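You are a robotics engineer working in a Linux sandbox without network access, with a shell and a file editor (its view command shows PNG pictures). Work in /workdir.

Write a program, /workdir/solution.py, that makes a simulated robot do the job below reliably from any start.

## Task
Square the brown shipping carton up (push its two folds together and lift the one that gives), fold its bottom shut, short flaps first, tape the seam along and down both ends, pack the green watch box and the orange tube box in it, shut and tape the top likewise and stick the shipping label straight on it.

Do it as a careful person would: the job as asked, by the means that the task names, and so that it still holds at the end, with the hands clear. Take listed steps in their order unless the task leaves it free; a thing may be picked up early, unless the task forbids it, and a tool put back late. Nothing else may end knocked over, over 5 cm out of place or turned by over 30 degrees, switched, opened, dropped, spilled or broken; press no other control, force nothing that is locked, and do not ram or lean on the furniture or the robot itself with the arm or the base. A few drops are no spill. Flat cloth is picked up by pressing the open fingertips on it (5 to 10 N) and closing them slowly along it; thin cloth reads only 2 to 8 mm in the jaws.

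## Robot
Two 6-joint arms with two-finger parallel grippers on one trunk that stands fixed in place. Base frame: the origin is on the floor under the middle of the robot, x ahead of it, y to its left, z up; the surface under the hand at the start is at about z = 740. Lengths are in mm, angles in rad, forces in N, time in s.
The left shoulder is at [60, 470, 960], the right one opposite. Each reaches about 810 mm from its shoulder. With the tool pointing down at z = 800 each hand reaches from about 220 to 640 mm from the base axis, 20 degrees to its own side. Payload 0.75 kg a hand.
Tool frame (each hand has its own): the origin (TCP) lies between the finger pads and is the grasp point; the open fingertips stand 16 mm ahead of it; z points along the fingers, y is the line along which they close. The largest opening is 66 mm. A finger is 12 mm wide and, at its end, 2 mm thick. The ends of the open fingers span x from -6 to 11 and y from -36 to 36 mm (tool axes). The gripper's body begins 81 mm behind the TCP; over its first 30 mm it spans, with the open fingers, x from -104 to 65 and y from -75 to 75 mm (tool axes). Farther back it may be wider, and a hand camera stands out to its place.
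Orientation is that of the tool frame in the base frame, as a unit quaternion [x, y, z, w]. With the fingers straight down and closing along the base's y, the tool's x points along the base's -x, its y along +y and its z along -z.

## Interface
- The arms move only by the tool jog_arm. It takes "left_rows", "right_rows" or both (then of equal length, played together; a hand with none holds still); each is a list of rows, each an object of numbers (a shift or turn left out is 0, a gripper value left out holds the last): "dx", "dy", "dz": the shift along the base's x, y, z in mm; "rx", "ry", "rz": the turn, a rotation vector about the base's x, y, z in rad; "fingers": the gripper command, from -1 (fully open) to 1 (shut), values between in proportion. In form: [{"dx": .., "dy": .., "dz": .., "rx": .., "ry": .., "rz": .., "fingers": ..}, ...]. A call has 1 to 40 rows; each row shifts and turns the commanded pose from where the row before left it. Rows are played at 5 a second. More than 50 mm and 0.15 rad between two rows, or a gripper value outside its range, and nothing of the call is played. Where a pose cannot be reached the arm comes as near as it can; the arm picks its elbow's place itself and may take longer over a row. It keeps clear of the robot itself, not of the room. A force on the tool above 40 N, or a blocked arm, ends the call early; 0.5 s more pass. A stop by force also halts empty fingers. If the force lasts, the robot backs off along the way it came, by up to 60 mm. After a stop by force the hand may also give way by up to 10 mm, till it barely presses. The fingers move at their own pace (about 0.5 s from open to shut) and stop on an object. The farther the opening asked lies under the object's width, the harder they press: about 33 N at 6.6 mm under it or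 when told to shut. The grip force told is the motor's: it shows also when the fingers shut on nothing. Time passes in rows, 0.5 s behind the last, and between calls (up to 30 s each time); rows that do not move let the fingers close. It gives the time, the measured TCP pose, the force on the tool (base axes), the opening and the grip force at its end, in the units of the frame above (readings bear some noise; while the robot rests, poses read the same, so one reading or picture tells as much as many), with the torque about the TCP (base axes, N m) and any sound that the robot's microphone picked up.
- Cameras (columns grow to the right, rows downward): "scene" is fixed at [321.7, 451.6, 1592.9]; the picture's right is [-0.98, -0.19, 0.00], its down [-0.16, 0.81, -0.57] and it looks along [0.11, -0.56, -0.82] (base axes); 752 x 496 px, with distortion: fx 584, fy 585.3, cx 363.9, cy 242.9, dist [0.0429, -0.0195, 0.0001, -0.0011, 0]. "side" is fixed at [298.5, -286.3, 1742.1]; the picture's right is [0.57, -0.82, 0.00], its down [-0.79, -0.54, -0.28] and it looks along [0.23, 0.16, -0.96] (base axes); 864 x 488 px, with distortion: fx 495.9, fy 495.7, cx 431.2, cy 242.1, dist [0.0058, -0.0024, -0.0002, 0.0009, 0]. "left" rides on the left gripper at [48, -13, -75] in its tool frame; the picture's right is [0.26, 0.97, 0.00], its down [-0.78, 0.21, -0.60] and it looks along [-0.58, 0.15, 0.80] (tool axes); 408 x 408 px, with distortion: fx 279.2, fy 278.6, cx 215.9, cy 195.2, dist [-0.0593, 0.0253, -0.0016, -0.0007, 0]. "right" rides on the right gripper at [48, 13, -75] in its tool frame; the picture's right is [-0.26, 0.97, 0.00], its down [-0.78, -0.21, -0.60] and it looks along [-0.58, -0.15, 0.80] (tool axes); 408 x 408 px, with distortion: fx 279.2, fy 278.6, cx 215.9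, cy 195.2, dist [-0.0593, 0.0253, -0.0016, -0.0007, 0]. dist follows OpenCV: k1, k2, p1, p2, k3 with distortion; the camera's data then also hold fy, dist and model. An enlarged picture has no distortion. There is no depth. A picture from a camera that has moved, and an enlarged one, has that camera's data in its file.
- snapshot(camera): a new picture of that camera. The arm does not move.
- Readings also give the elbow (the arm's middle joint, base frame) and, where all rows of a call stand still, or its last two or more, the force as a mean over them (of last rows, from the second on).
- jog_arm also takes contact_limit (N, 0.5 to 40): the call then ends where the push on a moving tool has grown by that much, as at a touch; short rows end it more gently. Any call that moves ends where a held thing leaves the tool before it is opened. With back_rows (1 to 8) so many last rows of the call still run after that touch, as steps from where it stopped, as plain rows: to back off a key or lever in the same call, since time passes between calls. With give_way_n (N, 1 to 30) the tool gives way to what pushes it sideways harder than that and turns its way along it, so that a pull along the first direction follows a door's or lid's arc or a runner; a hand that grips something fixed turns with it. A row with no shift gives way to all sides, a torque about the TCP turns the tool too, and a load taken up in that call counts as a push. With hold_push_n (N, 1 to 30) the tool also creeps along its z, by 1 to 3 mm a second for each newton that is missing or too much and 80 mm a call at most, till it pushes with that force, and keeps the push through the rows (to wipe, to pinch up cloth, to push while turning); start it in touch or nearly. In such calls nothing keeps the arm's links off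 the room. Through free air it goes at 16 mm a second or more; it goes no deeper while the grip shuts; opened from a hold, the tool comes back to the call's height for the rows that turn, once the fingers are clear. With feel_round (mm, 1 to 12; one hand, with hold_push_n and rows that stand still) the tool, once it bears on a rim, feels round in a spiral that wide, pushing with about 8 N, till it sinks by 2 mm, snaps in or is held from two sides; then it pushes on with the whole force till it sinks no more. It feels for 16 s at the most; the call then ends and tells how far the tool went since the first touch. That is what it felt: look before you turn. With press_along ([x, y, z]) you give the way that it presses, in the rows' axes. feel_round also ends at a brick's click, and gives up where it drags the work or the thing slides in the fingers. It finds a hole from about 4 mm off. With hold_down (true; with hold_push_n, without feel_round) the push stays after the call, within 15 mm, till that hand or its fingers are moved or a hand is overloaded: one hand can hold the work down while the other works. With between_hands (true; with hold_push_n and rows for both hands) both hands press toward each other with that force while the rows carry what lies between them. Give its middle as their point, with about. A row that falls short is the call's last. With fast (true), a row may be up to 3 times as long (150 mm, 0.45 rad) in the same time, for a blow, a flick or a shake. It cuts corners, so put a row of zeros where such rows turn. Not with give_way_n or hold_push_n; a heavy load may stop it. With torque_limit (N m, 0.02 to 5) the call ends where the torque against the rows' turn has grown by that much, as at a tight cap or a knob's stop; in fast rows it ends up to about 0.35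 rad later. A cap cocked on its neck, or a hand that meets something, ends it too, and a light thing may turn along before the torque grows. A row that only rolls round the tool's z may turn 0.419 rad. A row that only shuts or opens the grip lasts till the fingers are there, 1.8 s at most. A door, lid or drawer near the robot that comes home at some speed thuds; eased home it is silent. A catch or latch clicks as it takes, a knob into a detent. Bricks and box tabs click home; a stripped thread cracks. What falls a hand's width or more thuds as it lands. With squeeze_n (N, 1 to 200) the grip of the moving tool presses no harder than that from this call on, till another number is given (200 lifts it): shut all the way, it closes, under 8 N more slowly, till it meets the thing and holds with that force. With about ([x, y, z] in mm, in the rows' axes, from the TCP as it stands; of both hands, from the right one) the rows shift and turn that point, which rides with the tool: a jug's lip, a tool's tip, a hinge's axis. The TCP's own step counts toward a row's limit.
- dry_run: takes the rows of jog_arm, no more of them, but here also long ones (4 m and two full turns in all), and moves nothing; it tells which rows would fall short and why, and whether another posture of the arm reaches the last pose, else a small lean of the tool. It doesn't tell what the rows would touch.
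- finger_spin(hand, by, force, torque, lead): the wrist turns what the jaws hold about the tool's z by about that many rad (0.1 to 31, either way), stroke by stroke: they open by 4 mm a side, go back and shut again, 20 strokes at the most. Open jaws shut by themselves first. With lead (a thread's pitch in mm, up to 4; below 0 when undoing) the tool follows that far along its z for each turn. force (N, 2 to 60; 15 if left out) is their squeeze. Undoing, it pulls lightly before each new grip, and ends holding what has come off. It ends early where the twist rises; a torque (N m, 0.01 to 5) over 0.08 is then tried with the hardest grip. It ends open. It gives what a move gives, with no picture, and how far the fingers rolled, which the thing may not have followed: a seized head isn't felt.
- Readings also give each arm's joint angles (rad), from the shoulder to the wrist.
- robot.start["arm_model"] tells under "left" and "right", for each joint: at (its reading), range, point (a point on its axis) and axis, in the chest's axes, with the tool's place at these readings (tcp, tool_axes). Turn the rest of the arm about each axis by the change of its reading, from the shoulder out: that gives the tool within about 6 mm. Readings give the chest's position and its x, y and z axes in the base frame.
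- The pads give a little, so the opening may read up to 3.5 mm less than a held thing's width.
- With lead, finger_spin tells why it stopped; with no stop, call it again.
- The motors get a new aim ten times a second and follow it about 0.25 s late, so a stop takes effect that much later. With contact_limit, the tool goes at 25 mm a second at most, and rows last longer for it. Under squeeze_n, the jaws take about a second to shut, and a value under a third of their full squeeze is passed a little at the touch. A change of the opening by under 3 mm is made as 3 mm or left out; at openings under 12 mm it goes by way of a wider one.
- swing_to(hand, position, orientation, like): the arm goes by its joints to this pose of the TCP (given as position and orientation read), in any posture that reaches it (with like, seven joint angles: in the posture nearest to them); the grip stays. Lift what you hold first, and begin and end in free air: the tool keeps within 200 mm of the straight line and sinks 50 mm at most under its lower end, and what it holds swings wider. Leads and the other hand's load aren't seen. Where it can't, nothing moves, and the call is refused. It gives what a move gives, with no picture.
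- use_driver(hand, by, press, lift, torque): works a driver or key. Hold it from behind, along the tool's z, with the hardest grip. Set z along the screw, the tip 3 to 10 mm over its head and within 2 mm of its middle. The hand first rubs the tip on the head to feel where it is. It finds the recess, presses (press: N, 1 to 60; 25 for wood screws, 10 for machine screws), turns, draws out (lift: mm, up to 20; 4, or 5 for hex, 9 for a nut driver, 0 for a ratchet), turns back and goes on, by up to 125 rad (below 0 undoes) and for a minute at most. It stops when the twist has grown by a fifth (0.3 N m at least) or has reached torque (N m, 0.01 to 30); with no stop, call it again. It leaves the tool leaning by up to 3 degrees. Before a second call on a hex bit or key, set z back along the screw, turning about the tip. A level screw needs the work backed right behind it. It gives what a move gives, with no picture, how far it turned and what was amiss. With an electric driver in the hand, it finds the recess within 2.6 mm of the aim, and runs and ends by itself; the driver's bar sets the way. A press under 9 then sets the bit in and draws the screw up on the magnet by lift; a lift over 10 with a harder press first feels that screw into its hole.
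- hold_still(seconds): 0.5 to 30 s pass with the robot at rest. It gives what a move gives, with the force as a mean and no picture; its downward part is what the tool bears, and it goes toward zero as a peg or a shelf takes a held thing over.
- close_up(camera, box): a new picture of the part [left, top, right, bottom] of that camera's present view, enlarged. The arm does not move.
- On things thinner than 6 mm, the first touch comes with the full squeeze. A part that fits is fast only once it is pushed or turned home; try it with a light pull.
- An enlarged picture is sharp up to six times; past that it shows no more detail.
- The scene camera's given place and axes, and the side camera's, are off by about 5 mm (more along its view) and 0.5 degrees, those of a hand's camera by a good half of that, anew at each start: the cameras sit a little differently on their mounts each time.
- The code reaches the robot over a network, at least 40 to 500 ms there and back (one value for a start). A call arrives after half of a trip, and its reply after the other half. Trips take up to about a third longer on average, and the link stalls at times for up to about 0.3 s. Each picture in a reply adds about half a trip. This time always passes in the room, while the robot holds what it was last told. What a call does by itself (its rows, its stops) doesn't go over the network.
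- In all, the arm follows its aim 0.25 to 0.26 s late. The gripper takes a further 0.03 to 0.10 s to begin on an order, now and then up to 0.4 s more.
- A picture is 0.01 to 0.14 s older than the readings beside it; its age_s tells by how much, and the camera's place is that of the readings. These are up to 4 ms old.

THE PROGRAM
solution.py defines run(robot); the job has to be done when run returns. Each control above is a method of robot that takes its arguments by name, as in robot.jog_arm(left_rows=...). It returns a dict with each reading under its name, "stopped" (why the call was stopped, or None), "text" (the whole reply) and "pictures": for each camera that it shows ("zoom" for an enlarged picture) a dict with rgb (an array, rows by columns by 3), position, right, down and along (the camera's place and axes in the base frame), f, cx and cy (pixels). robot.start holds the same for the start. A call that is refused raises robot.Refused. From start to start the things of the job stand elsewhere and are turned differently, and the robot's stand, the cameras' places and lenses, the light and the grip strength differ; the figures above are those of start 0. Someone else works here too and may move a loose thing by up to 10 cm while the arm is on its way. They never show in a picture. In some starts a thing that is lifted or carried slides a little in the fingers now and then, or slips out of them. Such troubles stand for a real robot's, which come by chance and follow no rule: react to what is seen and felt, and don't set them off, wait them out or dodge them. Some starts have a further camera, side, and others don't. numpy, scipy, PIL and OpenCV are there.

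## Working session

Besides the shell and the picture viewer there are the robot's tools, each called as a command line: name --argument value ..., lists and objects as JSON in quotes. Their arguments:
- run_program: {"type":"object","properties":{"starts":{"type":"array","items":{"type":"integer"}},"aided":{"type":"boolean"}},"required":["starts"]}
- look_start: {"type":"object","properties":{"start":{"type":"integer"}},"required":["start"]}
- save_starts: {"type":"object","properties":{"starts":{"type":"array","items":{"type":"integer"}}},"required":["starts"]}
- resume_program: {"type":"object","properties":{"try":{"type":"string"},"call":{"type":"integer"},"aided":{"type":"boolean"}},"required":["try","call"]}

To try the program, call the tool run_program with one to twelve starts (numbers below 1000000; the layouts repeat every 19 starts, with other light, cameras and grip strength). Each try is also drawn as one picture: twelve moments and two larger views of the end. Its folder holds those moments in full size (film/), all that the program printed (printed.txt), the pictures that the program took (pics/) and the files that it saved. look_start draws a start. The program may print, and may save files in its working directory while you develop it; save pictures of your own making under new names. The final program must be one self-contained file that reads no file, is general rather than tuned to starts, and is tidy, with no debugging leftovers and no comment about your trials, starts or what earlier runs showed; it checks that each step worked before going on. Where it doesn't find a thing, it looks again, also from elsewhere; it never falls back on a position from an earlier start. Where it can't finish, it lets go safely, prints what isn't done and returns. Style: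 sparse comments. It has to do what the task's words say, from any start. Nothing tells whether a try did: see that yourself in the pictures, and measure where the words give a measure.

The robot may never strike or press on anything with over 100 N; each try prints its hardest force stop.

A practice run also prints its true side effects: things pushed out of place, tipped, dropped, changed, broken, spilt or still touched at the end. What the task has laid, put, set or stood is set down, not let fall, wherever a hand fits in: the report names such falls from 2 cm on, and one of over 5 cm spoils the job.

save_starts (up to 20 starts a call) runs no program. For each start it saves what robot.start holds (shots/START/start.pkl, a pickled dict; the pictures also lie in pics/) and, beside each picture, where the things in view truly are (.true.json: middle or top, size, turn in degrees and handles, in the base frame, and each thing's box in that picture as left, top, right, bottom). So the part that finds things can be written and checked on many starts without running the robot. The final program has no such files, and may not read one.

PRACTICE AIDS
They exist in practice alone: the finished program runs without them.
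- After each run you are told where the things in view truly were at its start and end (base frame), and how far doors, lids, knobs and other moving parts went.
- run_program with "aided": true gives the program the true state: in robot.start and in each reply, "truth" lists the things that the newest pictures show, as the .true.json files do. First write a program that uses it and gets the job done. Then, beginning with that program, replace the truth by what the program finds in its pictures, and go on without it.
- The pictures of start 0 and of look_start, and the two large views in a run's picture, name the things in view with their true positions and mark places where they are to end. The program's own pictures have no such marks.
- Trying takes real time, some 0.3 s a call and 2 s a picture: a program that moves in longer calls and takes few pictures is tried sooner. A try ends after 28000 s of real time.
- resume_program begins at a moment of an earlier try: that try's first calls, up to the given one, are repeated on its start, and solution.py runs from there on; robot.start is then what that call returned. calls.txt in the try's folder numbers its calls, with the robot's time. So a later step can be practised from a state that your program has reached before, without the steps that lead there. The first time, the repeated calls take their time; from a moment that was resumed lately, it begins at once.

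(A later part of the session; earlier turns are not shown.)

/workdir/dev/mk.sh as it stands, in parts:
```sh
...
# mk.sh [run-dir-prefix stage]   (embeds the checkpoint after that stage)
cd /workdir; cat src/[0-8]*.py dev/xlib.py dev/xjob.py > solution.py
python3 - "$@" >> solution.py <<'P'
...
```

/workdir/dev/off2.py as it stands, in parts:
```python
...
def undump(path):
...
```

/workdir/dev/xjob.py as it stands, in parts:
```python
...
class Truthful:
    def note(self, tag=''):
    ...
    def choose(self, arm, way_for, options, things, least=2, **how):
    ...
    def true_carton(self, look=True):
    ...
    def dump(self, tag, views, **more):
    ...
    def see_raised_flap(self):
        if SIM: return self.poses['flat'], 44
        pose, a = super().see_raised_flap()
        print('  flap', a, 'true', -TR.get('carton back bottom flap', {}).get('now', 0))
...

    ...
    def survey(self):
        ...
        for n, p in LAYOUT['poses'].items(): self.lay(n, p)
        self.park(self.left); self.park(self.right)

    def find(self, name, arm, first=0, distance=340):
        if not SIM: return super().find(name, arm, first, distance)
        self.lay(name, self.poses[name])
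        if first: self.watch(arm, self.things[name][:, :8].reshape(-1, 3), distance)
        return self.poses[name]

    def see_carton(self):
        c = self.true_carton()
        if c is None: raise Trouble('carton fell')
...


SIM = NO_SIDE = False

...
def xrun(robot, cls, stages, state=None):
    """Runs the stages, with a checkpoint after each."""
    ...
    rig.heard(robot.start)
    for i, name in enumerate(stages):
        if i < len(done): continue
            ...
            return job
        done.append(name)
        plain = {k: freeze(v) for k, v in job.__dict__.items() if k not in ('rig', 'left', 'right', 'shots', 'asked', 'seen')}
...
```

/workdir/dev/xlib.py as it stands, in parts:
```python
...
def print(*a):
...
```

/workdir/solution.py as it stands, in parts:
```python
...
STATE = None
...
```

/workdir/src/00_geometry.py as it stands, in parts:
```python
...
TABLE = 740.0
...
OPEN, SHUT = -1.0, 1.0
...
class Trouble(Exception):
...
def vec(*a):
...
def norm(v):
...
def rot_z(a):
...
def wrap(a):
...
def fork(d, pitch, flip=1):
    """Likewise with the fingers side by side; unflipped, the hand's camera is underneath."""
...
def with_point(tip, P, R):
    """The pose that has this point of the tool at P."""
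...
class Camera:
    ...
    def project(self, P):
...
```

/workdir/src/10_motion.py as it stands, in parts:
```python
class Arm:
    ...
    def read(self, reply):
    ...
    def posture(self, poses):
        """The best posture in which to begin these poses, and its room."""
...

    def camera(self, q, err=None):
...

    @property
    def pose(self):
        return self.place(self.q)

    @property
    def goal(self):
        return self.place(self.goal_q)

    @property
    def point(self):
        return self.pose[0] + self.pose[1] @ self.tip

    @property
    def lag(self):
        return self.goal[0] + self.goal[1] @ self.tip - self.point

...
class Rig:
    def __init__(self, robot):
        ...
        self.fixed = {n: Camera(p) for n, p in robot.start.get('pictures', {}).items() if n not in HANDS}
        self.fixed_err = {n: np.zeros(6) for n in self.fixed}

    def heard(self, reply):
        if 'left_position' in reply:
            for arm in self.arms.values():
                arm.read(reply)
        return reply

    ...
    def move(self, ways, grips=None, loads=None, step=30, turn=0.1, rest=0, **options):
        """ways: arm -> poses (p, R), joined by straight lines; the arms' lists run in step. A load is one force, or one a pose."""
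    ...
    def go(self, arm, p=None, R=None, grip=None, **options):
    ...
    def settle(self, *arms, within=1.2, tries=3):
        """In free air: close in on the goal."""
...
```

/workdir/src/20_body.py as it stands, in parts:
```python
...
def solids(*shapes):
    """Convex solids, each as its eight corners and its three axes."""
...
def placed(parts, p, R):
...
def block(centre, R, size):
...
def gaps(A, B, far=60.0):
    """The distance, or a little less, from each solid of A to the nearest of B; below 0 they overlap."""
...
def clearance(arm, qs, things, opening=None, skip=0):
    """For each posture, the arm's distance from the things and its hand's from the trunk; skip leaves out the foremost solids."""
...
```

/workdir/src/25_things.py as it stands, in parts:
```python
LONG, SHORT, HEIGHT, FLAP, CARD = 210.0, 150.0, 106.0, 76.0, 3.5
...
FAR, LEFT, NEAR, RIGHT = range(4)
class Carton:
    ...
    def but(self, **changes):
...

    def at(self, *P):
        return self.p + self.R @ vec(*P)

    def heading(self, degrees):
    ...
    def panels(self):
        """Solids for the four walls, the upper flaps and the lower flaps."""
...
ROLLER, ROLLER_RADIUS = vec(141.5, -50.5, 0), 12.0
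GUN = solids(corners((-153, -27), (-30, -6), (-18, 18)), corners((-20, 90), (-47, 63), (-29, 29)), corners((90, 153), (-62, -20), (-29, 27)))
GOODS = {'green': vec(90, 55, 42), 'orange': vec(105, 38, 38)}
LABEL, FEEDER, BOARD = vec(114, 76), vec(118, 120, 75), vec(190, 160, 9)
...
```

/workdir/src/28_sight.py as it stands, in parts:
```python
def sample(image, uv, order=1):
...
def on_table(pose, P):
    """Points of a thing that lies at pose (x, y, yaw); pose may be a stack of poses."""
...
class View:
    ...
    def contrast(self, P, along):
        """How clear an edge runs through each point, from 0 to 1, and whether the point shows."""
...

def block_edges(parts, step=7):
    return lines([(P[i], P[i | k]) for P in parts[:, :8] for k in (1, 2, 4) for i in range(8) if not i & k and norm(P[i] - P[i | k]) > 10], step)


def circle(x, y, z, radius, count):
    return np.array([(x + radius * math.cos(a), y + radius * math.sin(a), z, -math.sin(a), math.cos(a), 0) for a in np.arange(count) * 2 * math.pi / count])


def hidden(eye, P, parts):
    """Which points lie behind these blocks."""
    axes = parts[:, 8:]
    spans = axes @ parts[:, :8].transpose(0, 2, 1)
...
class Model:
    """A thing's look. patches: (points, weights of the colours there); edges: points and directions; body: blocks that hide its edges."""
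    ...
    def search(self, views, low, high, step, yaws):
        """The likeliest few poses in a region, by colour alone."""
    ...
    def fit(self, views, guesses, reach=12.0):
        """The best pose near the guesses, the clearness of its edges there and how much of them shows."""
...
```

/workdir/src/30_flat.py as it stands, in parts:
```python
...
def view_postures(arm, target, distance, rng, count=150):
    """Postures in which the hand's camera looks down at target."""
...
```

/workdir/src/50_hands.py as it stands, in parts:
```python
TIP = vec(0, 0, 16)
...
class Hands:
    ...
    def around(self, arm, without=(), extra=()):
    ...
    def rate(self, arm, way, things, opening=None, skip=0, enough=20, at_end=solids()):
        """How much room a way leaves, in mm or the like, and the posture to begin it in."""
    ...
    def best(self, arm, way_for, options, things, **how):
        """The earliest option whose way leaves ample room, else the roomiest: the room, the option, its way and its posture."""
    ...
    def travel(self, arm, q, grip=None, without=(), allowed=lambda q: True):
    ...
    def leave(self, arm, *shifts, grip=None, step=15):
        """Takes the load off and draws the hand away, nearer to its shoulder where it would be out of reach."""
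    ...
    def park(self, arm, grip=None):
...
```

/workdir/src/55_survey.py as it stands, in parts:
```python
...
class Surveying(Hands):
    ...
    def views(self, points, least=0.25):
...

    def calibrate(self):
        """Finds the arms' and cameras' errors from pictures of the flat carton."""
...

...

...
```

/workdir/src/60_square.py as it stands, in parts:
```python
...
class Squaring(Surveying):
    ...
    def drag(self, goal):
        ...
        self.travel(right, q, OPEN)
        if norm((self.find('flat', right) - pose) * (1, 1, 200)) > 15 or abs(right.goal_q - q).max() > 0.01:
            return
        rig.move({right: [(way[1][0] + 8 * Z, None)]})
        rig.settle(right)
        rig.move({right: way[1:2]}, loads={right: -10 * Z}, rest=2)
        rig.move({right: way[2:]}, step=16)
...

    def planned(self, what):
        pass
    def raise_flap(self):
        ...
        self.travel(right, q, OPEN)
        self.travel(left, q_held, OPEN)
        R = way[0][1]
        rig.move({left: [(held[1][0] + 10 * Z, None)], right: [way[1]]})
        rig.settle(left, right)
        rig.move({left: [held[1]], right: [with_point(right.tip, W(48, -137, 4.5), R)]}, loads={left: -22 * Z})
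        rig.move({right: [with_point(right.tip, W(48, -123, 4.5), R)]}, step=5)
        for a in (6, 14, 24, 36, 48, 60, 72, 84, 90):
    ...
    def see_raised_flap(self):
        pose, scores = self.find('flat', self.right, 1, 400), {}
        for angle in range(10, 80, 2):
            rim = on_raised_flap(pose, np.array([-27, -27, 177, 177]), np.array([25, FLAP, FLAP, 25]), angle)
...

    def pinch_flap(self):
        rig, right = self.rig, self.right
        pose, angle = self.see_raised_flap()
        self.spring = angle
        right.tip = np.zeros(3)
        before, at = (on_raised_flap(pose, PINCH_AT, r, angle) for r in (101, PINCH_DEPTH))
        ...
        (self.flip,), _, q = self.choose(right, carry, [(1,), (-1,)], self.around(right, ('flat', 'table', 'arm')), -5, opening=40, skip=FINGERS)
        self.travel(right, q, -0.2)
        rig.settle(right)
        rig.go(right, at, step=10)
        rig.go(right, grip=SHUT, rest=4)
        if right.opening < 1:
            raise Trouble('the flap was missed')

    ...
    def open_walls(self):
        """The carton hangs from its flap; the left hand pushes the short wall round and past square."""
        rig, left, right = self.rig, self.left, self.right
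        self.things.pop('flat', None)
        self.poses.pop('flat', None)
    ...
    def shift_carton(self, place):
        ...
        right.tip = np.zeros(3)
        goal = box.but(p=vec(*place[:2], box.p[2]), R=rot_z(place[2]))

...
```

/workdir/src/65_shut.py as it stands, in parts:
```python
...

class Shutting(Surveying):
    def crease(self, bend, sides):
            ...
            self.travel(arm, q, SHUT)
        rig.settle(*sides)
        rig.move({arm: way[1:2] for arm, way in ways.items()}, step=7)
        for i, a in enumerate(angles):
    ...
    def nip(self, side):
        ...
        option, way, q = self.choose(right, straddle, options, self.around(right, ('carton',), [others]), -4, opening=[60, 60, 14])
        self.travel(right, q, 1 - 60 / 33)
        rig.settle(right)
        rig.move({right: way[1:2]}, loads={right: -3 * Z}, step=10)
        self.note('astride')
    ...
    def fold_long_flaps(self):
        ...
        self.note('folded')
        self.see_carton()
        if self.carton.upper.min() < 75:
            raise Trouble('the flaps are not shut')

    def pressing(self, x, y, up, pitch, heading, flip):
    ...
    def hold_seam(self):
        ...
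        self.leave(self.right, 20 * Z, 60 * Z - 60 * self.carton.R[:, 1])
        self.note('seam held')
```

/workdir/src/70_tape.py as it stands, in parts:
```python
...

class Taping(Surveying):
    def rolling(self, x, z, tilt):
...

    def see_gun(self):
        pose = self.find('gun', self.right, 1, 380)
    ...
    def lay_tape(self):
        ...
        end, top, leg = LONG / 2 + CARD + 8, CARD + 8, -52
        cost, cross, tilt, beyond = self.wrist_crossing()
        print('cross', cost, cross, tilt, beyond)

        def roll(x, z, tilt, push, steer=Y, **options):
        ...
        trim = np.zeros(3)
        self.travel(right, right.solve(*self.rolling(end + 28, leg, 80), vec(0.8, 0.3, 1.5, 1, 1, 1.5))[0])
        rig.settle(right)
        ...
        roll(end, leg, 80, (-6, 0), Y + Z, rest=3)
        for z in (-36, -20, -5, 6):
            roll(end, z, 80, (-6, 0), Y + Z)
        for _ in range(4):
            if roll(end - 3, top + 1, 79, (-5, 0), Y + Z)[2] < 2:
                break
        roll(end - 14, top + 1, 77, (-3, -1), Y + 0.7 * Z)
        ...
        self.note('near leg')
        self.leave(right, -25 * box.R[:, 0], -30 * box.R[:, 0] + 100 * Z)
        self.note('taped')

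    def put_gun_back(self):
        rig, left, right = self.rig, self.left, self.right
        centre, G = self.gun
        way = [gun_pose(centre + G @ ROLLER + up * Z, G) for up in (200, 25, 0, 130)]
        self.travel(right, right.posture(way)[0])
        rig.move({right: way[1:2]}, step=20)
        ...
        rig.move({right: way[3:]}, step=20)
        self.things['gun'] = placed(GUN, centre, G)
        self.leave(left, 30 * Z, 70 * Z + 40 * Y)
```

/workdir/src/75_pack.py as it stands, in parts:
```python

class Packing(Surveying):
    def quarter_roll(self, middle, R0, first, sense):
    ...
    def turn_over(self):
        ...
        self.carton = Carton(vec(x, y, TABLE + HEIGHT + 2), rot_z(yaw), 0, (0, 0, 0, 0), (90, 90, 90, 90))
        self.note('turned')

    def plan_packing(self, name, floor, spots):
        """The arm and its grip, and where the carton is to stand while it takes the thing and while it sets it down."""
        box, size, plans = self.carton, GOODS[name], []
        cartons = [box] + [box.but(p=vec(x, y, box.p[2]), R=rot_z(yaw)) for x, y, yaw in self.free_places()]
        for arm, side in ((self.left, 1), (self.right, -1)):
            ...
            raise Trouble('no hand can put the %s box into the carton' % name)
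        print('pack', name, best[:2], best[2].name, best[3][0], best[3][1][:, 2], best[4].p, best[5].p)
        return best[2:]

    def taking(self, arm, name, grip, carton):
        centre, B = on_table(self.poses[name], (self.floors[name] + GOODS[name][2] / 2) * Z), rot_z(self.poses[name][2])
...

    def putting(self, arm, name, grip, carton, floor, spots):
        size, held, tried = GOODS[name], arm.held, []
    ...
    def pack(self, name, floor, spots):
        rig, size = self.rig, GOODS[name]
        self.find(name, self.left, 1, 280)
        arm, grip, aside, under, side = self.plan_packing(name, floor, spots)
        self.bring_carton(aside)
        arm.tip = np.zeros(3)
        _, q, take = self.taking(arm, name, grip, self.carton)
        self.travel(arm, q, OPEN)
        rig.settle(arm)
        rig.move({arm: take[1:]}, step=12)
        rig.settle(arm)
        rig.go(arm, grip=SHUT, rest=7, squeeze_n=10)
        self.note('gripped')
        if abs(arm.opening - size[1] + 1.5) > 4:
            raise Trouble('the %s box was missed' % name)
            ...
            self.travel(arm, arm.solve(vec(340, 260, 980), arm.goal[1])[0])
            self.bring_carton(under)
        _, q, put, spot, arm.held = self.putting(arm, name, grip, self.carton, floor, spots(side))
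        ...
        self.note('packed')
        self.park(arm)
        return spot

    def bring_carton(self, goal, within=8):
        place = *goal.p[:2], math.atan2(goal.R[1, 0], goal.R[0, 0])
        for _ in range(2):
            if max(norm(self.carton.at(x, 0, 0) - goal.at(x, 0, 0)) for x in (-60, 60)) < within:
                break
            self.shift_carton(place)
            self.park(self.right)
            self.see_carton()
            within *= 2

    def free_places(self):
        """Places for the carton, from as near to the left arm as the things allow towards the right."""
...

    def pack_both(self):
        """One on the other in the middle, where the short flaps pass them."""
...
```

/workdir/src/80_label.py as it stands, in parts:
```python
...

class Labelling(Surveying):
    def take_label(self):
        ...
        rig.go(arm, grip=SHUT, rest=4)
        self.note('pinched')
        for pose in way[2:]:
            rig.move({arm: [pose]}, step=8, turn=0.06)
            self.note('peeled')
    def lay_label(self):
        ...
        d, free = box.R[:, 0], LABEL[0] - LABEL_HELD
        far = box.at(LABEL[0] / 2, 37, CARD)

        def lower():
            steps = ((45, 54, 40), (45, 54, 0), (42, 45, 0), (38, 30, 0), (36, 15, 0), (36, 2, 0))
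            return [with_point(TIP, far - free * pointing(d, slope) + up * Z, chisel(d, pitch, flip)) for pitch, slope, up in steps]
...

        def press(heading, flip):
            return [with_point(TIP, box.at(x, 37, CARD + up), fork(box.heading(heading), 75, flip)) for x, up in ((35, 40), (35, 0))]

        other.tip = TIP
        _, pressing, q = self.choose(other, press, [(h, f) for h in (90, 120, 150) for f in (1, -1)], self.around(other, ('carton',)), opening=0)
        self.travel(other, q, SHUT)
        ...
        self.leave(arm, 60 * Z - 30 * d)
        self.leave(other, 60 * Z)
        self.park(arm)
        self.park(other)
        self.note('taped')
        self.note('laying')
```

View /workdir/v/a.png

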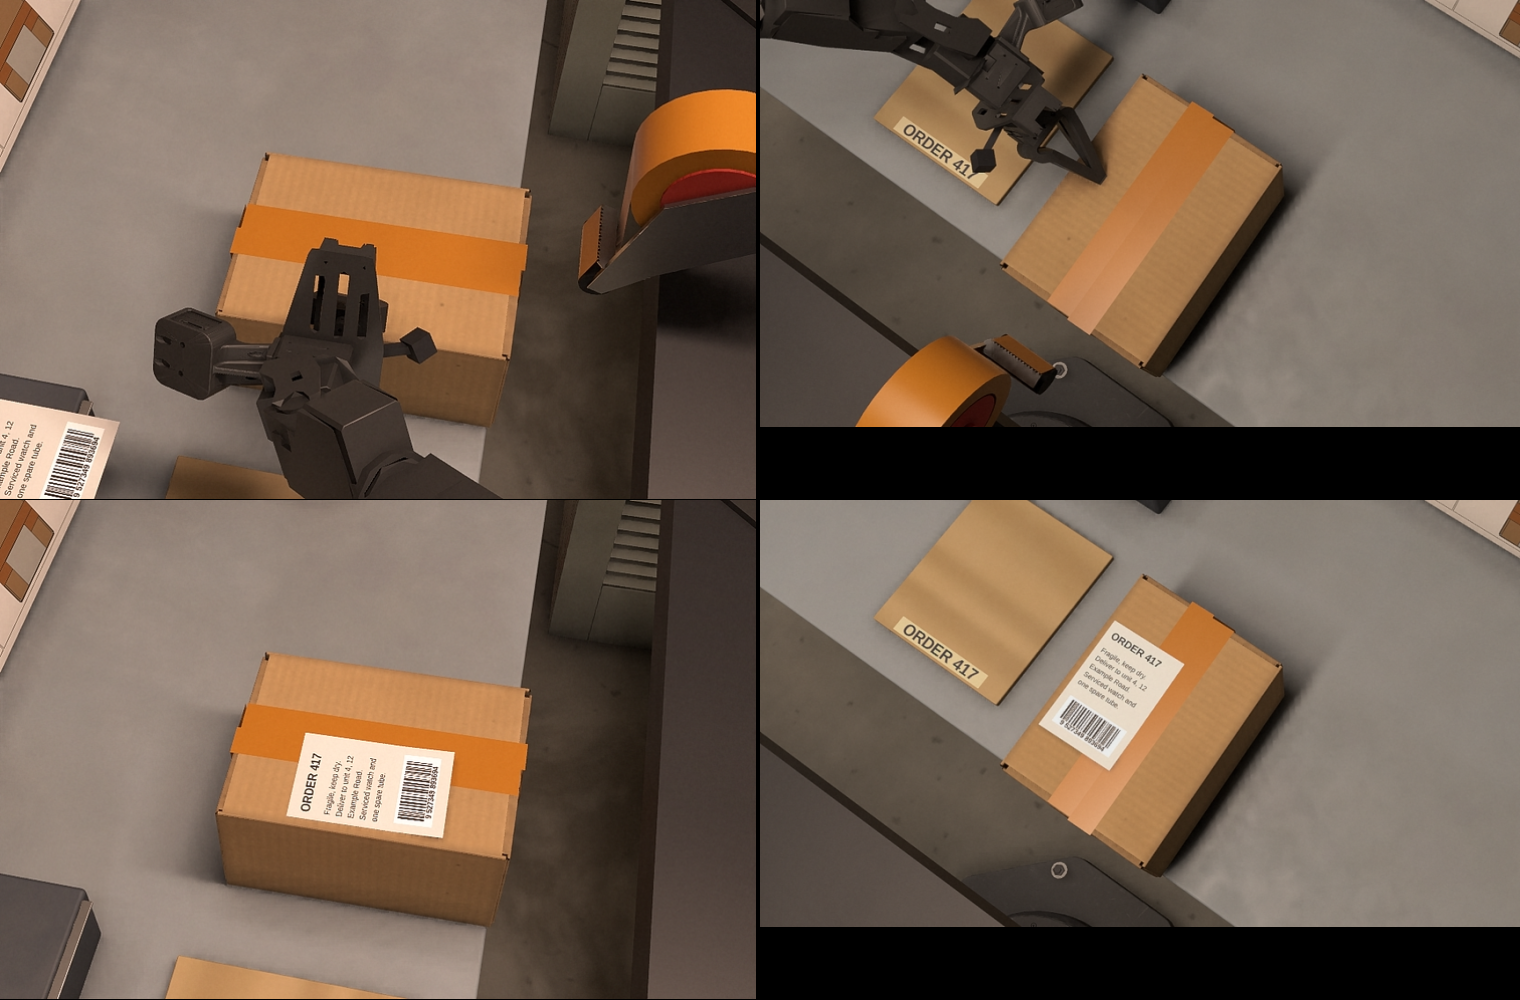

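```bash
cd /workdir
python3 - <<'E'
p='src/28_sight.py'; s=open(p).read()
a=s.index("def block_edges"); b=s.index("def circle")
s=s[:a]+'''def block_edges(parts, step=7):
    first, second = np.array([(i, i | k) for k in (1, 2, 4) for i in range(8) if not i & k]).T
    A, D = parts[:, first].reshape(-1, 3), (parts[:, second] - parts[:, first]).reshape(-1, 3)
    length = np.linalg.norm(D, axis=1)
    count = np.where(length > 10, np.ceil(length / step), 0).astype(int)
    i = np.repeat(np.arange(len(A)), count)
    t = (np.arange(len(i)) - (np.cumsum(count) - count)[i] + 0.5) / count[i]
    return np.c_[A[i] + t[:, None] * D[i], D[i] / length[i, None]]


'''+s[b:]
s+='''

def inner_points(parts, step):
    parts = parts.copy()
    parts[:, :8] = 0.92 * parts[:, :8] + 0.08 * parts[:, :8].mean(1, keepdims=True)
    return block_edges(parts, step)[::2, :3]


def carton_model(box):
    body = box.but(p=(box.p[2] - TABLE) * Z, R=np.eye(3)).panels()
    return Model([(inner_points(body, 40), {'brown': 4, 'else': -3})], block_edges(body, 10), body)


def panel_score(views, box, which):
    """How well these panels of the carton agree with the pictures."""
    body = box.panels()
    E, P, total = block_edges(body[which], 6), inner_points(body[which], 20), 0
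    for view in views:
        clear, free = view.contrast(E[:, :3], E[:, 3:])
        uv = view.cam.project(P)
        total += ((clear - 0.17) * free * ~hidden(view.cam.pos, E[:, :3], body)).sum()
        total -= 2 * ((1 - sample(view.colours['brown'], uv)) * sample(view.free, uv, 0) * ~hidden(view.cam.pos, P, box.solid())).sum()
    return total


def fit_carton(views, box, wide=False):
    """The carton's place, skew and flap angles that fit best, the clearness of its edges and how much of them shows."""
    def place(box, guesses, reach):
        pose, clear, shown = carton_model(box).fit(views, guesses, reach)
        return box.but(p=vec(*pose[:2], box.p[2]), R=rot_z(pose[2])), clear, shown

    def bend(box, side, angle):
        return box.but(upper=np.where(np.arange(4) == side, angle, box.upper))

    expected = box
    guesses = carton_model(box).search(views, box.p - 130, box.p + 130, 12, box.yaw + np.radians(np.arange(-40, 41, 8))) if wide else []
    box = place(box, [box.pose] + guesses, 27)[0]
    for step in (4, 2):
        skews = box.skew + step * np.arange(-4, 5)
        box = box.but(skew=max(skews, key=lambda a: panel_score(views, box.but(skew=a), np.r_[0:4, 8:12]) - 0.3 * abs(a - expected.skew)))
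        for side in range(4):
            angles = np.arange(-72, 105, 4) if step == 4 else box.upper[side] + np.arange(-6, 7, 2)
            box = bend(box, side, max(angles, key=lambda a: panel_score(views, bend(box, side, a), [4 + side]) - 0.1 * abs(a - expected.upper[side])))
        box, clear, shown = place(box, [box.pose], 3 * step)
    return box, clear, shown
'''
open(p,'w').write(s)

p='src/25_things.py'; s=open(p).read()
s=s.replace('''    def at(self, *P):''','''    @property
    def yaw(self):
        return math.atan2(self.R[1, 0], self.R[0, 0])

    @property
    def pose(self):
        return vec(*self.p[:2], self.yaw)

    def moved(self, pose):
        return self.but(p=vec(*pose[:2], self.p[2]), R=rot_z(pose[2]))

    def solid(self):
        return block(self.at(0, 0, 2 - HEIGHT / 2), self.R, (LONG + 12, SHORT + 12, HEIGHT + 14))

    def at(self, *P):''')
open(p,'w').write(s)
p='src/28_sight.py'; s=open(p).read()
s=s.replace("box.but(p=vec(*pose[:2], box.p[2]), R=rot_z(pose[2])), clear, shown","box.moved(pose), clear, shown")
open(p,'w').write(s)

p='src/55_survey.py'; s=open(p).read()
s=s.replace('''    def calibrate(self):''','''    def still_there(self, name):
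        """A last look from close by, before the hand closes in."""
        before = self.poses[name]
        pose = self.match(name, self.views(block_edges(self.things[name], 40)[:, :3]), before)
        if pose is not None:
            self.lay(name, pose)
            if norm((pose - before)[:2]) > 12 or abs(math.sin(pose[2] - before[2])) > 0.12:
                raise Trouble('the %s has been moved' % name)
        return self.poses[name]

    def carton_points(self):
        return inner_points(self.carton.panels()[:8], 90)

    def see_carton(self, arm=None):
        """Measures the opened carton; with an arm, that hand goes to look, else the cameras stay as they are."""
        for attempt in range(4 if arm else 1):
            points = self.carton_points()
            if arm:
                self.watch(arm, points, 400, attempt > 0)
            self.seen = self.views(points)
            for wide in (False, True):
                box, clear, shown = fit_carton(self.seen, self.carton, wide)
                self.fitted(box, clear, shown, arm)
                if clear > 0.12 and shown > 0.5:
                    self.carton = box
                    return True
        if arm:
            raise Trouble('the carton is not to be seen standing')
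        return False

    def fitted(self, *found):
        pass

    def carton_still_there(self):
        before = self.carton
        if self.see_carton() and norm((self.carton.pose - before.pose) * (1, 1, 100)) > 12:
            raise Trouble('the carton has been moved')
        self.carton = before

    def calibrate(self):''')
open(p,'w').write(s)

p='src/60_square.py'; s=open(p).read()
s=s.replace('''        if norm((self.find('flat', right) - pose) * (1, 1, 200)) > 15 or abs(right.goal_q - q).max() > 0.01:
            return
''','''        self.still_there('flat')
''')
s=s.replace('''        self.travel(left, q_held, OPEN)
''','''        self.travel(left, q_held, OPEN)
        self.still_there('flat')
''')
s=s.replace('''    def pinch_flap(self):
        rig, right = self.rig, self.right
        pose, angle = self.see_raised_flap()
        self.spring = angle
''','''    def pinch_flap(self, pose, angle):
        rig, right, self.spring = self.rig, self.right, angle
''')
s=s.replace('''        self.travel(right, q, -0.2)
        rig.settle(right)
        rig.go(right, at, step=10)
''','''        self.travel(right, q, -0.2)
        self.still_there('flat')
        rig.settle(right)
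        rig.go(right, at, step=10)
''')
s=s.replace('''        if right.opening < 1:
            raise Trouble('the flap was missed')''','''        self.note('pinched')
        if right.opening < 1:
            raise Trouble('the flap was missed')''')
s=s.replace("goal = box.but(p=vec(*place[:2], box.p[2]), R=rot_z(place[2]))","goal = box.moved(place)")
s=s.replace('''        self.travel(right, q, -0.2)
        rig.move({right: way[1:2]}, step=15)''','''        self.travel(right, q, -0.2)
        self.carton_still_there()
        rig.move({right: way[1:2]}, step=15)''')
s+='''
    def bring_carton(self, place, within=8):
        for _ in range(2):
            if norm((self.carton.pose - place) * (1, 1, 70)) < within:
                break
            self.shift_carton(place)
            self.see_carton(self.right)
            within *= 2

    def choose_place(self):
        """Where the carton is to stand: in reach of both hands and clear of the other things."""
        things, x = np.concatenate([s for name, s in self.things.items() if name not in ('table', 'flat')]), max(self.edge + 114, 370)
        y = max(range(-95, -186, -5), key=lambda y: min(35, gaps(block(vec(x, y, TABLE + 50), np.eye(3), (217, 157, 90)), things)[0]))
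        self.place = vec(x, y, 0)

    def square(self):
        if self.carton is None:
            self.choose_place()
            pose, angle = self.see_raised_flap()
            if angle < 30:
                self.bring_flat()
                self.raise_flap()
                pose, angle = self.see_raised_flap()
                if angle < 30:
                    raise Trouble('the flap did not come up')
            self.pinch_flap(pose, angle)
            self.open_walls()
            self.stand_up()
        self.see_carton(self.right)
'''
s=s.replace("for angle in range(10, 80, 2):","for angle in range(0, 80, 2):")
open(p,'w').write(s)

p='src/65_shut.py'; s=open(p).read()
s=s.replace("        rig.settle(*sides)\n","        self.carton_still_there()\n        rig.settle(*sides)\n")
s=s.replace("        self.travel(right, q, 1 - 60 / 33)\n","        self.travel(right, q, 1 - 60 / 33)\n        self.carton_still_there()\n")
s=s.replace("        rig.settle(left, right)\n        for i in range(len(angles[0])):","        self.carton_still_there()\n        rig.settle(left, right)\n        for i in range(len(angles[0])):")
s=s.replace('''        self.see_carton()
        if self.carton.upper.min() < 75:
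            raise Trouble('the flaps are not shut')
''','''        if max(left.point[2], right.point[2]) > box.p[2] + 22:
            raise Trouble('the long flaps did not go down')
''')
s=s.replace('''        self.note('seam held')
''','''        self.see_carton(self.right)
        if self.carton.upper.min() < 72:
            raise Trouble('the flaps are not shut')

    def fold_short_flap(self, side):
        """Bent far enough, the flap stays lying flat."""
        right = self.right
        if self.carton.upper[side] < 48:
            self.bring_carton(self.place, 25)
            self.crease(125, {right: side})
            self.see_carton(right)
        if 40 < self.carton.upper[side] < 82:
            self.nip(side)
            self.see_carton(right)
        if self.carton.upper[side] < 76:
            raise Trouble('a short flap does not lie flat')

    def splay(self):
        """Both long flaps at once, so that the carton does not tip."""
        if self.carton.upper[[LEFT, RIGHT]].max() > -22:
            self.crease(-80, {self.left: LEFT, self.right: RIGHT})
            self.park(self.left)
            self.see_carton(self.right)
        if self.carton.upper[[LEFT, RIGHT]].max() > -18:
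            raise Trouble('the long flaps do not stay apart')
''')
open(p,'w').write(s)

p='src/10_motion.py'; s=open(p).read()
s=s.replace('''    def heard(self, reply):
''','''    def heard(self, reply):
        self.sounds += [word for line in reply.get('text', '').split('\\n') if line.startswith('heard') for word in ('rip', 'snap') if word in line]
''').replace("        self.fixed_err = {n: np.zeros(6) for n in self.fixed}\n","        self.fixed_err = {n: np.zeros(6) for n in self.fixed}\n        self.sounds = []\n")
open(p,'w').write(s)

p='src/70_tape.py'; s=open(p).read()
a=s.index("    def see_gun"); b=s.index("        rig.settle(right)\n        rig.move({right: way[2:3]}, step=10)")
s=s[:a]+'''    def over_gun(self, *heights):
        pose = self.poses['gun']
        return [gun_pose(on_table(pose, ROLLER + (29 + up) * Z), rot_z(pose[2])) for up in heights]

    def take_gun(self):
        rig, right = self.rig, self.right
        self.find('gun', right, 1, 380)
        self.travel(right, right.posture(self.over_gun(130, 40, 0, 30, 200))[0], OPEN)
        self.still_there('gun')
        way = self.over_gun(130, 40, 0, 30, 200)
        rig.move({right: way[1:2]})
'''+s[b:]
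s=s.replace('''        centre, G = self.gun
        way = [gun_pose(centre + G @ ROLLER + up * Z, G) for up in (200, 25, 0, 130)]
''','''        way = self.over_gun(200, 25, 0, 130)
''').replace("        self.things['gun'] = placed(GUN, centre, G)\n        self.leave(left, 30 * Z, 70 * Z + 40 * Y)\n","        self.lay('gun', self.poses['gun'])\n").replace("        rig, left, right = self.rig, self.left, self.right\n        way = self.over_gun(200","        rig, right = self.rig, self.right\n        way = self.over_gun(200")
s=s.replace("        print('cross', cost, cross, tilt, beyond)\n","").replace("cost, cross, tilt, beyond =","_, cross, tilt, beyond =")
s=s.replace("self.rolling(end + 28, leg, 80)","self.rolling(end + 28, leg - 10, 80)")
s=s.replace('''        for z in (-36, -20, -5, 6):
            roll(end, z, 80, (-6, 0), Y + Z)
''','''        for z in (-36, -20, -5, 6):
            roll(end, z, 80, (-6, 0), Y + Z)
            if z == -36:
                rig.sounds.clear()
''')
s=s.replace('''        self.leave(right, -25 * box.R[:, 0], -30 * box.R[:, 0] + 100 * Z)
        self.note('taped')
''','''        whole = 'snap' not in rig.sounds and rig.sounds.count('rip') > 8
        self.leave(right, -25 * box.R[:, 0] - 4 * Z, -30 * box.R[:, 0] + 100 * Z)
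        self.note('taped')
        return whole
''')
s+='''
    def tape_shut(self):
        left, right = self.left, self.right
        self.bring_carton(self.place, 25)
        if self.carton.upper[[LEFT, RIGHT]].min() < 80:
            if self.carton.lower[LEFT] < 45 and self.carton.upper[LEFT] < 12:
                self.crease(55, {right: LEFT})
                self.see_carton(right)
        self.fold_long_flaps()
        self.hold_seam()
        self.take_gun()
        whole = self.lay_tape()
        self.put_gun_back()
        self.leave(left, 30 * Z, 70 * Z + 40 * Y)
        self.park(left)
        self.see_carton(right)
        self.taped(whole)
        if self.carton.upper.min() < 80:
            raise Trouble('the tape does not hold the flaps')

    def taped(self, whole):
        pass
'''
s=s.replace("class Taping(Surveying)","class Taping(Shutting)")
open(p,'w').write(s)
p='src/65_shut.py'; s=open(p).read(); s=s.replace("class Shutting(Surveying)","class Shutting(Squaring)"); open(p,'w').write(s)

p='src/75_pack.py'; s=open(p).read()
s=s.replace("class Packing(Surveying)","class Packing(Taping)")
s=s.replace("        rig.settle(left, right)\n\n        def part","        if first:\n            self.carton_still_there()\n        rig.settle(left, right)\n\n        def part")
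s=s.replace("        self.note('turned')\n","        self.note('turned')\n        self.park(self.left)\n        self.see_carton(self.right)\n")
s=s.replace("cartons = [box] + [box.but(p=vec(x, y, box.p[2]), R=rot_z(yaw)) for x, y, yaw in self.free_places()]","cartons = [box] + [box.moved(place) for place in self.free_places()]")
s=s.replace("self.bring_carton(aside)","self.bring_carton(aside.pose)").replace("self.bring_carton(under)","self.bring_carton(under.pose)")
a=s.index("    def bring_carton"); b=s.index("    def free_places")
s=s[:a]+s[b:]
s=s.replace('''        self.travel(arm, q, OPEN)
        rig.settle(arm)
        rig.move({arm: take[1:]}, step=12)
''','''        self.travel(arm, q, OPEN)
        self.still_there(name)
        take = min(self.taking_ways(name, grip), key=lambda way: norm(way[0][1] - take[0][1]))
        rig.move({arm: take[:1]})
        rig.settle(arm)
        rig.move({arm: take[1:]}, step=12)
''')
a=s.index("    def taking(self"); b=s.index("    def putting")
s=s[:a]+'''    def taking_ways(self, name, grip):
        pose = self.poses[name]
        centre = on_table(pose, (self.floors[name] + GOODS[name][2] / 2) * Z)
        return [[(centre + B @ grip[0] + up * Z, B @ grip[1]) for up in (75, 0)] for B in (rot_z(pose[2]), rot_z(pose[2] + math.pi))]

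    def taking(self, arm, name, grip, carton):
        things = self.around(arm, (name, 'arm', 'carton'), [carton.panels()])
        return max(((*self.rate(arm, way, things, 66), way) for way in self.taking_ways(name, grip)), key=lambda t: t[0])

'''+s[b:]
a=s.index("    def pack_both")
s=s[:a]+'''    def pack_green(self):
        """The boxes go one on the other in the middle, where the short flaps pass them."""
        centre, _ = self.pack('green', TABLE + 5, lambda side: [(x, y * side, yaw * side) for yaw in (90, 105) for y in (-17, -8) for x in (0, -6)])
        self.stack = (centre - self.carton.p) @ self.carton.R
        self.see_carton(self.right)

    def pack_orange(self):
        x, y, _ = self.stack
        self.pack('orange', TABLE + 5 + GOODS['green'][2], lambda side: [(np.clip(x, -3, 3), np.clip(y, -8, 8), 90 * side)])
        self.see_carton(self.right)
        self.bring_carton(self.place, 15)
'''
s=s.replace("        self.find(name, self.left, 1, 280)\n","        self.park(self.right)\n        self.find(name, self.left, 1, 280)\n        self.park(self.left)\n")
s=s.replace("        print('pack', name, best[:2], best[2].name, best[3][0], best[3][1][:, 2], best[4].p, best[5].p)\n","        self.planned((name, round(best[1], 1), best[2].name, best[3][1][:, 2], best[4].pose, best[5].pose))\n")
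open(p,'w').write(s)

p='src/80_label.py'; s=open(p).read()
s=s.replace("class Labelling(Surveying)","class Labelling(Packing)")
s=s.replace("box.at(LABEL[0] / 2, 37, CARD)","box.at(LABEL[0] / 2, 38, CARD)").replace("(36, 15, 0), (36, 2, 0))","(36, 15, 0), (36, 7, 0))").replace("box.at(x, 37, CARD + up)","box.at(x, 38, CARD + up)")
s=s.replace('''        self.leave(other, 60 * Z)
        self.park(arm)
        self.park(other)
        self.note('taped')
        self.note('laying')
''','''        self.park(arm)
        for x in (0, -38):
            rig.move({other: [(other.goal[0] + 12 * Z, None)]}, loads={other: 0 * Z})
            rig.move({other: press(*option, x, 12)}, loads={other: [0 * Z, -10 * Z]}, step=8, rest=3)
        self.leave(other, 60 * Z)
        self.park(other)
        self.note('laying')

    def label(self):
        self.park(self.right)
        self.take_label()
        self.lay_label()
''')
s=s.replace('''        def press(heading, flip):
            return [with_point(TIP, box.at(x, 38, CARD + up), fork(box.heading(heading), 75, flip)) for x, up in ((35, 40), (35, 0))]
''','''        def press(heading, flip, x=35, over=40):
            return [with_point(TIP, box.at(x, 38, CARD + up), fork(box.heading(heading), 75, flip)) for up in (over, 0)]
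''').replace("        _, pressing, q = self.choose(other, press","        option, pressing, q = self.choose(other, press")
open(p,'w').write(s)

p='dev/xjob.py'; s=open(p).read()
a=s.index("    def see_carton"); b=s.index("SIM = NO_SIDE")
s=s[:a]+'''    def see_carton(self, arm=None):
        if SIM:
            if arm: self.watch(arm, self.carton_points(), 400)
            return True
        prior = self.carton
        try:
            ok = super().see_carton(arm)
        except Trouble:
            if not (CRUTCH and self.true_carton(False)): raise
            ok = False
        c = self.true_carton(False)
        if c and CRUTCH and arm:
            c.upper = np.where(np.isnan(c.upper), self.carton.upper, c.upper)
            if not ok or norm((c.pose - self.carton.pose) * (1, 1, 100)) > 7 or abs(c.upper - self.carton.upper).max() > 12 or abs(c.skew - self.carton.skew) > 5:
                print('  VISION FAIL'); self.carton = prior.moved(c.pose).but(skew=c.skew, upper=c.upper)
        if arm: self.note('seen')
        return ok

    def fitted(self, box, clear, shown, arm):
        c = self.true_carton(False)
        print('  fit%s views %d clear %.2f shown %.1f' % (' ' if arm else '?', len(self.seen), clear, shown),
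              *(('err', np.round(box.p - c.p).astype(int), '%.0f skew %.0f' % (np.degrees(wrap(box.yaw - c.yaw)), box.skew - c.skew), np.round(np.nan_to_num(box.upper - c.upper)).astype(int)) if c else (box.pose, box.skew, box.upper)))
        self.dump('carton', self.seen, prior=self.carton.__dict__, true=c and c.__dict__, arm=bool(arm))

    def taped(self, whole):
        print('  TAPE whole', whole)
        if SIM: return
        for x in (1, -1):
            P = np.array([self.carton.at(x * 108, y, z) for y in (-30, 30) for z in (0, -70)])
            postures = [q for q in view_postures(self.right, P.mean(0), 260, self.rng, 400) if self.right.camera(q)[1][0, 2] * x < -0.4]
            postures = [q for q, g in zip(postures, clearance(self.right, postures, self.around(self.right), 66)) if g > 30] if postures else []
            if postures and TAPE_LOOKS:
                self.travel(self.right, min(postures, key=lambda q: abs(q - self.right.goal_q).sum()), OPEN)
                self.dump('tape', [self.view('right')], box=self.carton.__dict__, x=x)


CRUTCH = TAPE_LOOKS = True
'''+s[b:]
a=s.index("    for i, name in enumerate(stages):"); b=s.index("        done.append(name)")
s=s[:a]+'''    for i, (name, step) in enumerate(job.steps()[:stages]):
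        if i < len(done): continue
        print('==', i, name, 't=%.0f' % rig.last['time_s'], 'calls', robot.n, 'cpu %.0f' % time.process_time())
        try:
            job.persist(step)
        except Trouble as e:
            print('GAVE UP', e); job.note('trouble')
            if SIM: raise
            return job
'''+s[b:]
s=s.replace("    def planned(self, what):","    def recover(self, why):\n        print('TROUBLE', why); self.note('trouble')\n        if SIM: raise why\n        return super().recover(why)\n\n    def planned(self, what):")
s=s.replace("    def find(self, name, arm, first=0","    def still_there(self, name):\n        return self.poses[name] if SIM else super().still_there(name)\n\n    def find(self, name, arm, first=0")
s=s.replace("        if SIM: return self.poses['flat'], 44\n","        if SIM:\n            self.n_flap = getattr(self, 'n_flap', -44) + 44; return self.poses['flat'], self.n_flap\n")
open(p,'w').write(s)
E
cat > src/85_job.py <<'E'


class Job(Labelling):
    def steps(self):
        def shut(end):
            return [('fold the far short flap of the ' + end, lambda: self.fold_short_flap(FAR)),
                    ('fold the near short flap of the ' + end, lambda: self.fold_short_flap(NEAR)),
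                    ('fold the long flaps of the %s and tape them' % end, self.tape_shut)]

        return [('find the things', self.survey), ('square the carton', self.square), *shut('bottom'),
                ('turn the carton over', self.turn_over), ('open its top', self.splay),
                ('pack the green box', self.pack_green), ('pack the orange box', self.pack_orange), *shut('top'),
                ('stick the label on', self.label)]

    def recover(self, why):
        """Frees the hands."""
        for arm in (self.right, self.left):
            if arm.weight[0]:
                self.leave(arm, 60 * Z)
                self.put_gun_back()
            elif arm.point[2] < TABLE + 280:
                self.rig.move({arm: [(None, None)]}, {arm: max(OPEN, 1 - (arm.opening + 20) / 33)}, {arm: 0 * Z}, rest=2, squeeze_n=200)
                self.leave(arm, 15 * Z - 30 * arm.goal[1][:, 2], 70 * Z - 60 * arm.goal[1][:, 2])
            arm.held = solids()
        for arm in (self.left, self.right):
            self.park(arm)
        if self.carton:
            self.see_carton(self.right)

    def persist(self, step, tries=3):
        for left in reversed(range(tries)):
            try:
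                return step()
            except Trouble as why:
                self.recover(why)
                if not left:
                    raise
E
cat > dev/exp.py <<'E'
class Dev(Truthful, Job):
    labels = ('laying',)


def run(robot):
    xrun(robot, Dev, 99, STATE)
E
dev/mk.sh; time dev/simall; for s in $(seq 0 18); do echo "$s: $(grep -E "TROUBLE|Error|== end|planned \('|line " /tmp/sim_$s.log | sed -E 's/array|np.float64|planned//g; s/ +/ /g' | cut -c1-130| tr '\n' ' ')"; done
```

```text
0:  ('green', (7.4), 'left', ([-0.31, -0. , -0.95]), ([ 400., -140., 0.]), ([365., -50., 0.]))  ('orange', 10, 'left', ([-0.31, -0. , -0.95]), ([365., -50., 0.]), ([365., -50., 0.])) == end t=816 calls 390 cpu 11 
1: TROUBLE no hand can put the green box into the carton 
2:  ('green', (7.2), 'left', ([-0.31, -0. , -0.95]), ([399., -95., 0.]), ([365., -50., 0.]))  ('orange', 10, 'left', ([-0.31, -0. , -0.95]), ([365., -50., 0.]), ([365., -50., 0.])) == end t=784 calls 383 cpu 10 
3:  ('green', (1.3), 'left', ([-0.41, -0. , -0.91]), ([ 399., -100., 0.]), ([365., -70., 0.]))  ('orange', 10, 'left', ([-0.41, -0. , -0.91]), ([ 400., -165., 0.]), ([365., -70., 0.])) == end t=829 calls 402 cpu 11 
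4: TROUBLE the flat carton could not be brought within reach 
5:  ('green', 10, 'left', ([-0.31, -0. , -0.95]), ([370., -95., 0.]), ([315., -50., 0.]))  ('orange', 10, 'left', ([-0.31, -0. , -0.95]), ([315., -50., 0.]), ([315., -50., 0.])) == end t=811 calls 386 cpu 11 
6:  ('green', (6.9), 'left', ([-0.31, -0. , -0.95]), ([399., -95., 0.]), ([365., -50., 0.]))  ('orange', (8.1), 'left', ([-0.31, -0. , -0.95]), ([365., -50., 0.]), ([365., -50., 0.])) == end t=759 calls 375 cpu 10 
7:  ('green', 10, 'left', ([-0.31, -0. , -0.95]), ([370., -95., 0.]), ([315., -50., 0.]))  ('orange', 10, 'left', ([-0.31, -0. , -0.95]), ([315., -50., 0.]), ([315., -50., 0.])) == end t=796 calls 382 cpu 11 
8:  ('green', (1.3), 'left', ([-0.41, -0. , -0.91]), ([ 370., -125., 0.]), ([ 315., -100., 0.]))  ('orange', 10, 'right', ([-0.31, -0. , -0.95]), ([ 370., -235., 0.]), ([ 370., -235., 0.])) TROUBLE the left hand has no room 
9:  ('green', 10, 'left', ([-0.31, -0. , -0.95]), ([ 370., -140., 0.]), ([315., -50., 0.])) TROUBLE no hand can put the orange box into the carton 
10: TROUBLE the right hand cannot reach [ 386. -434. 781.] 
11:  ('green', 10, 'left', ([-0.31, -0. , -0.95]), ([370., -95., 0.]), ([305., -55., 0.])) TROUBLE no hand can put the orange box into the carton 
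12:  ('green', (7.1), 'left', ([-0.31, -0. , -0.95]), ([399., -95., 0.]), ([365., -50., 0.]))  ('orange', 10, 'left', ([-0.31, -0. , -0.95]), ([365., -50., 0.]), ([365., -50., 0.])) == end t=761 calls 375 cpu 10 
13:  ('green', 10, 'left', ([-0.31, -0. , -0.95]), ([370., -95., 0.]), ([315., -50., 0.]))  ('orange', 10, 'left', ([-0.31, -0. , -0.95]), ([ 370., -140., 0.]), ([370., -50., 0.])) == end t=810 calls 400 cpu 11 
14:  ('green', (6.6), 'left', ([-0.31, -0. , -0.95]), ([ 400., -140., 0.]), ([365., -50., 0.]))  ('orange', 10, 'left', ([-0.41, -0. , -0.91]), ([400., -95., 0.]), ([400., -50., 0.])) == end t=858 calls 409 cpu 12 
15:  ('green', (3.8), 'left', ([-0.31, -0. , -0.95]), ([399., -95., 0.]), ([365., -60., 0.]))  ('orange', 10, 'left', ([-0.31, -0. , -0.95]), ([365., -60., 0.]), ([365., -60., 0.])) TROUBLE the left hand has no room 
16: TROUBLE the right hand cannot reach [ 391. -441. 801.] 
17:  ('green', (6.8), 'left', ([-0.31, -0. , -0.95]), ([399., -95., 0.]), ([365., -50., 0.]))  ('orange', 10, 'left', ([-0.41, -0. , -0.91]), ([ 400., -140., 0.]), ([400., -50., 0.])) == end t=838 calls 401 cpu 11 
18:  ('green', (9.2), 'left', ([-0.21, -0. , -0.98]), ([370., -95., 0.]), ([315., -50., 0.]))  ('orange', 10, 'left', ([-0.31, -0. , -0.95]), ([315., -50., 0.]), ([315., -50., 0.])) == end t=793 calls 375 cpu 10 
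real	1m37.346s
user	2m56.461s
sys	0m1.475s
```

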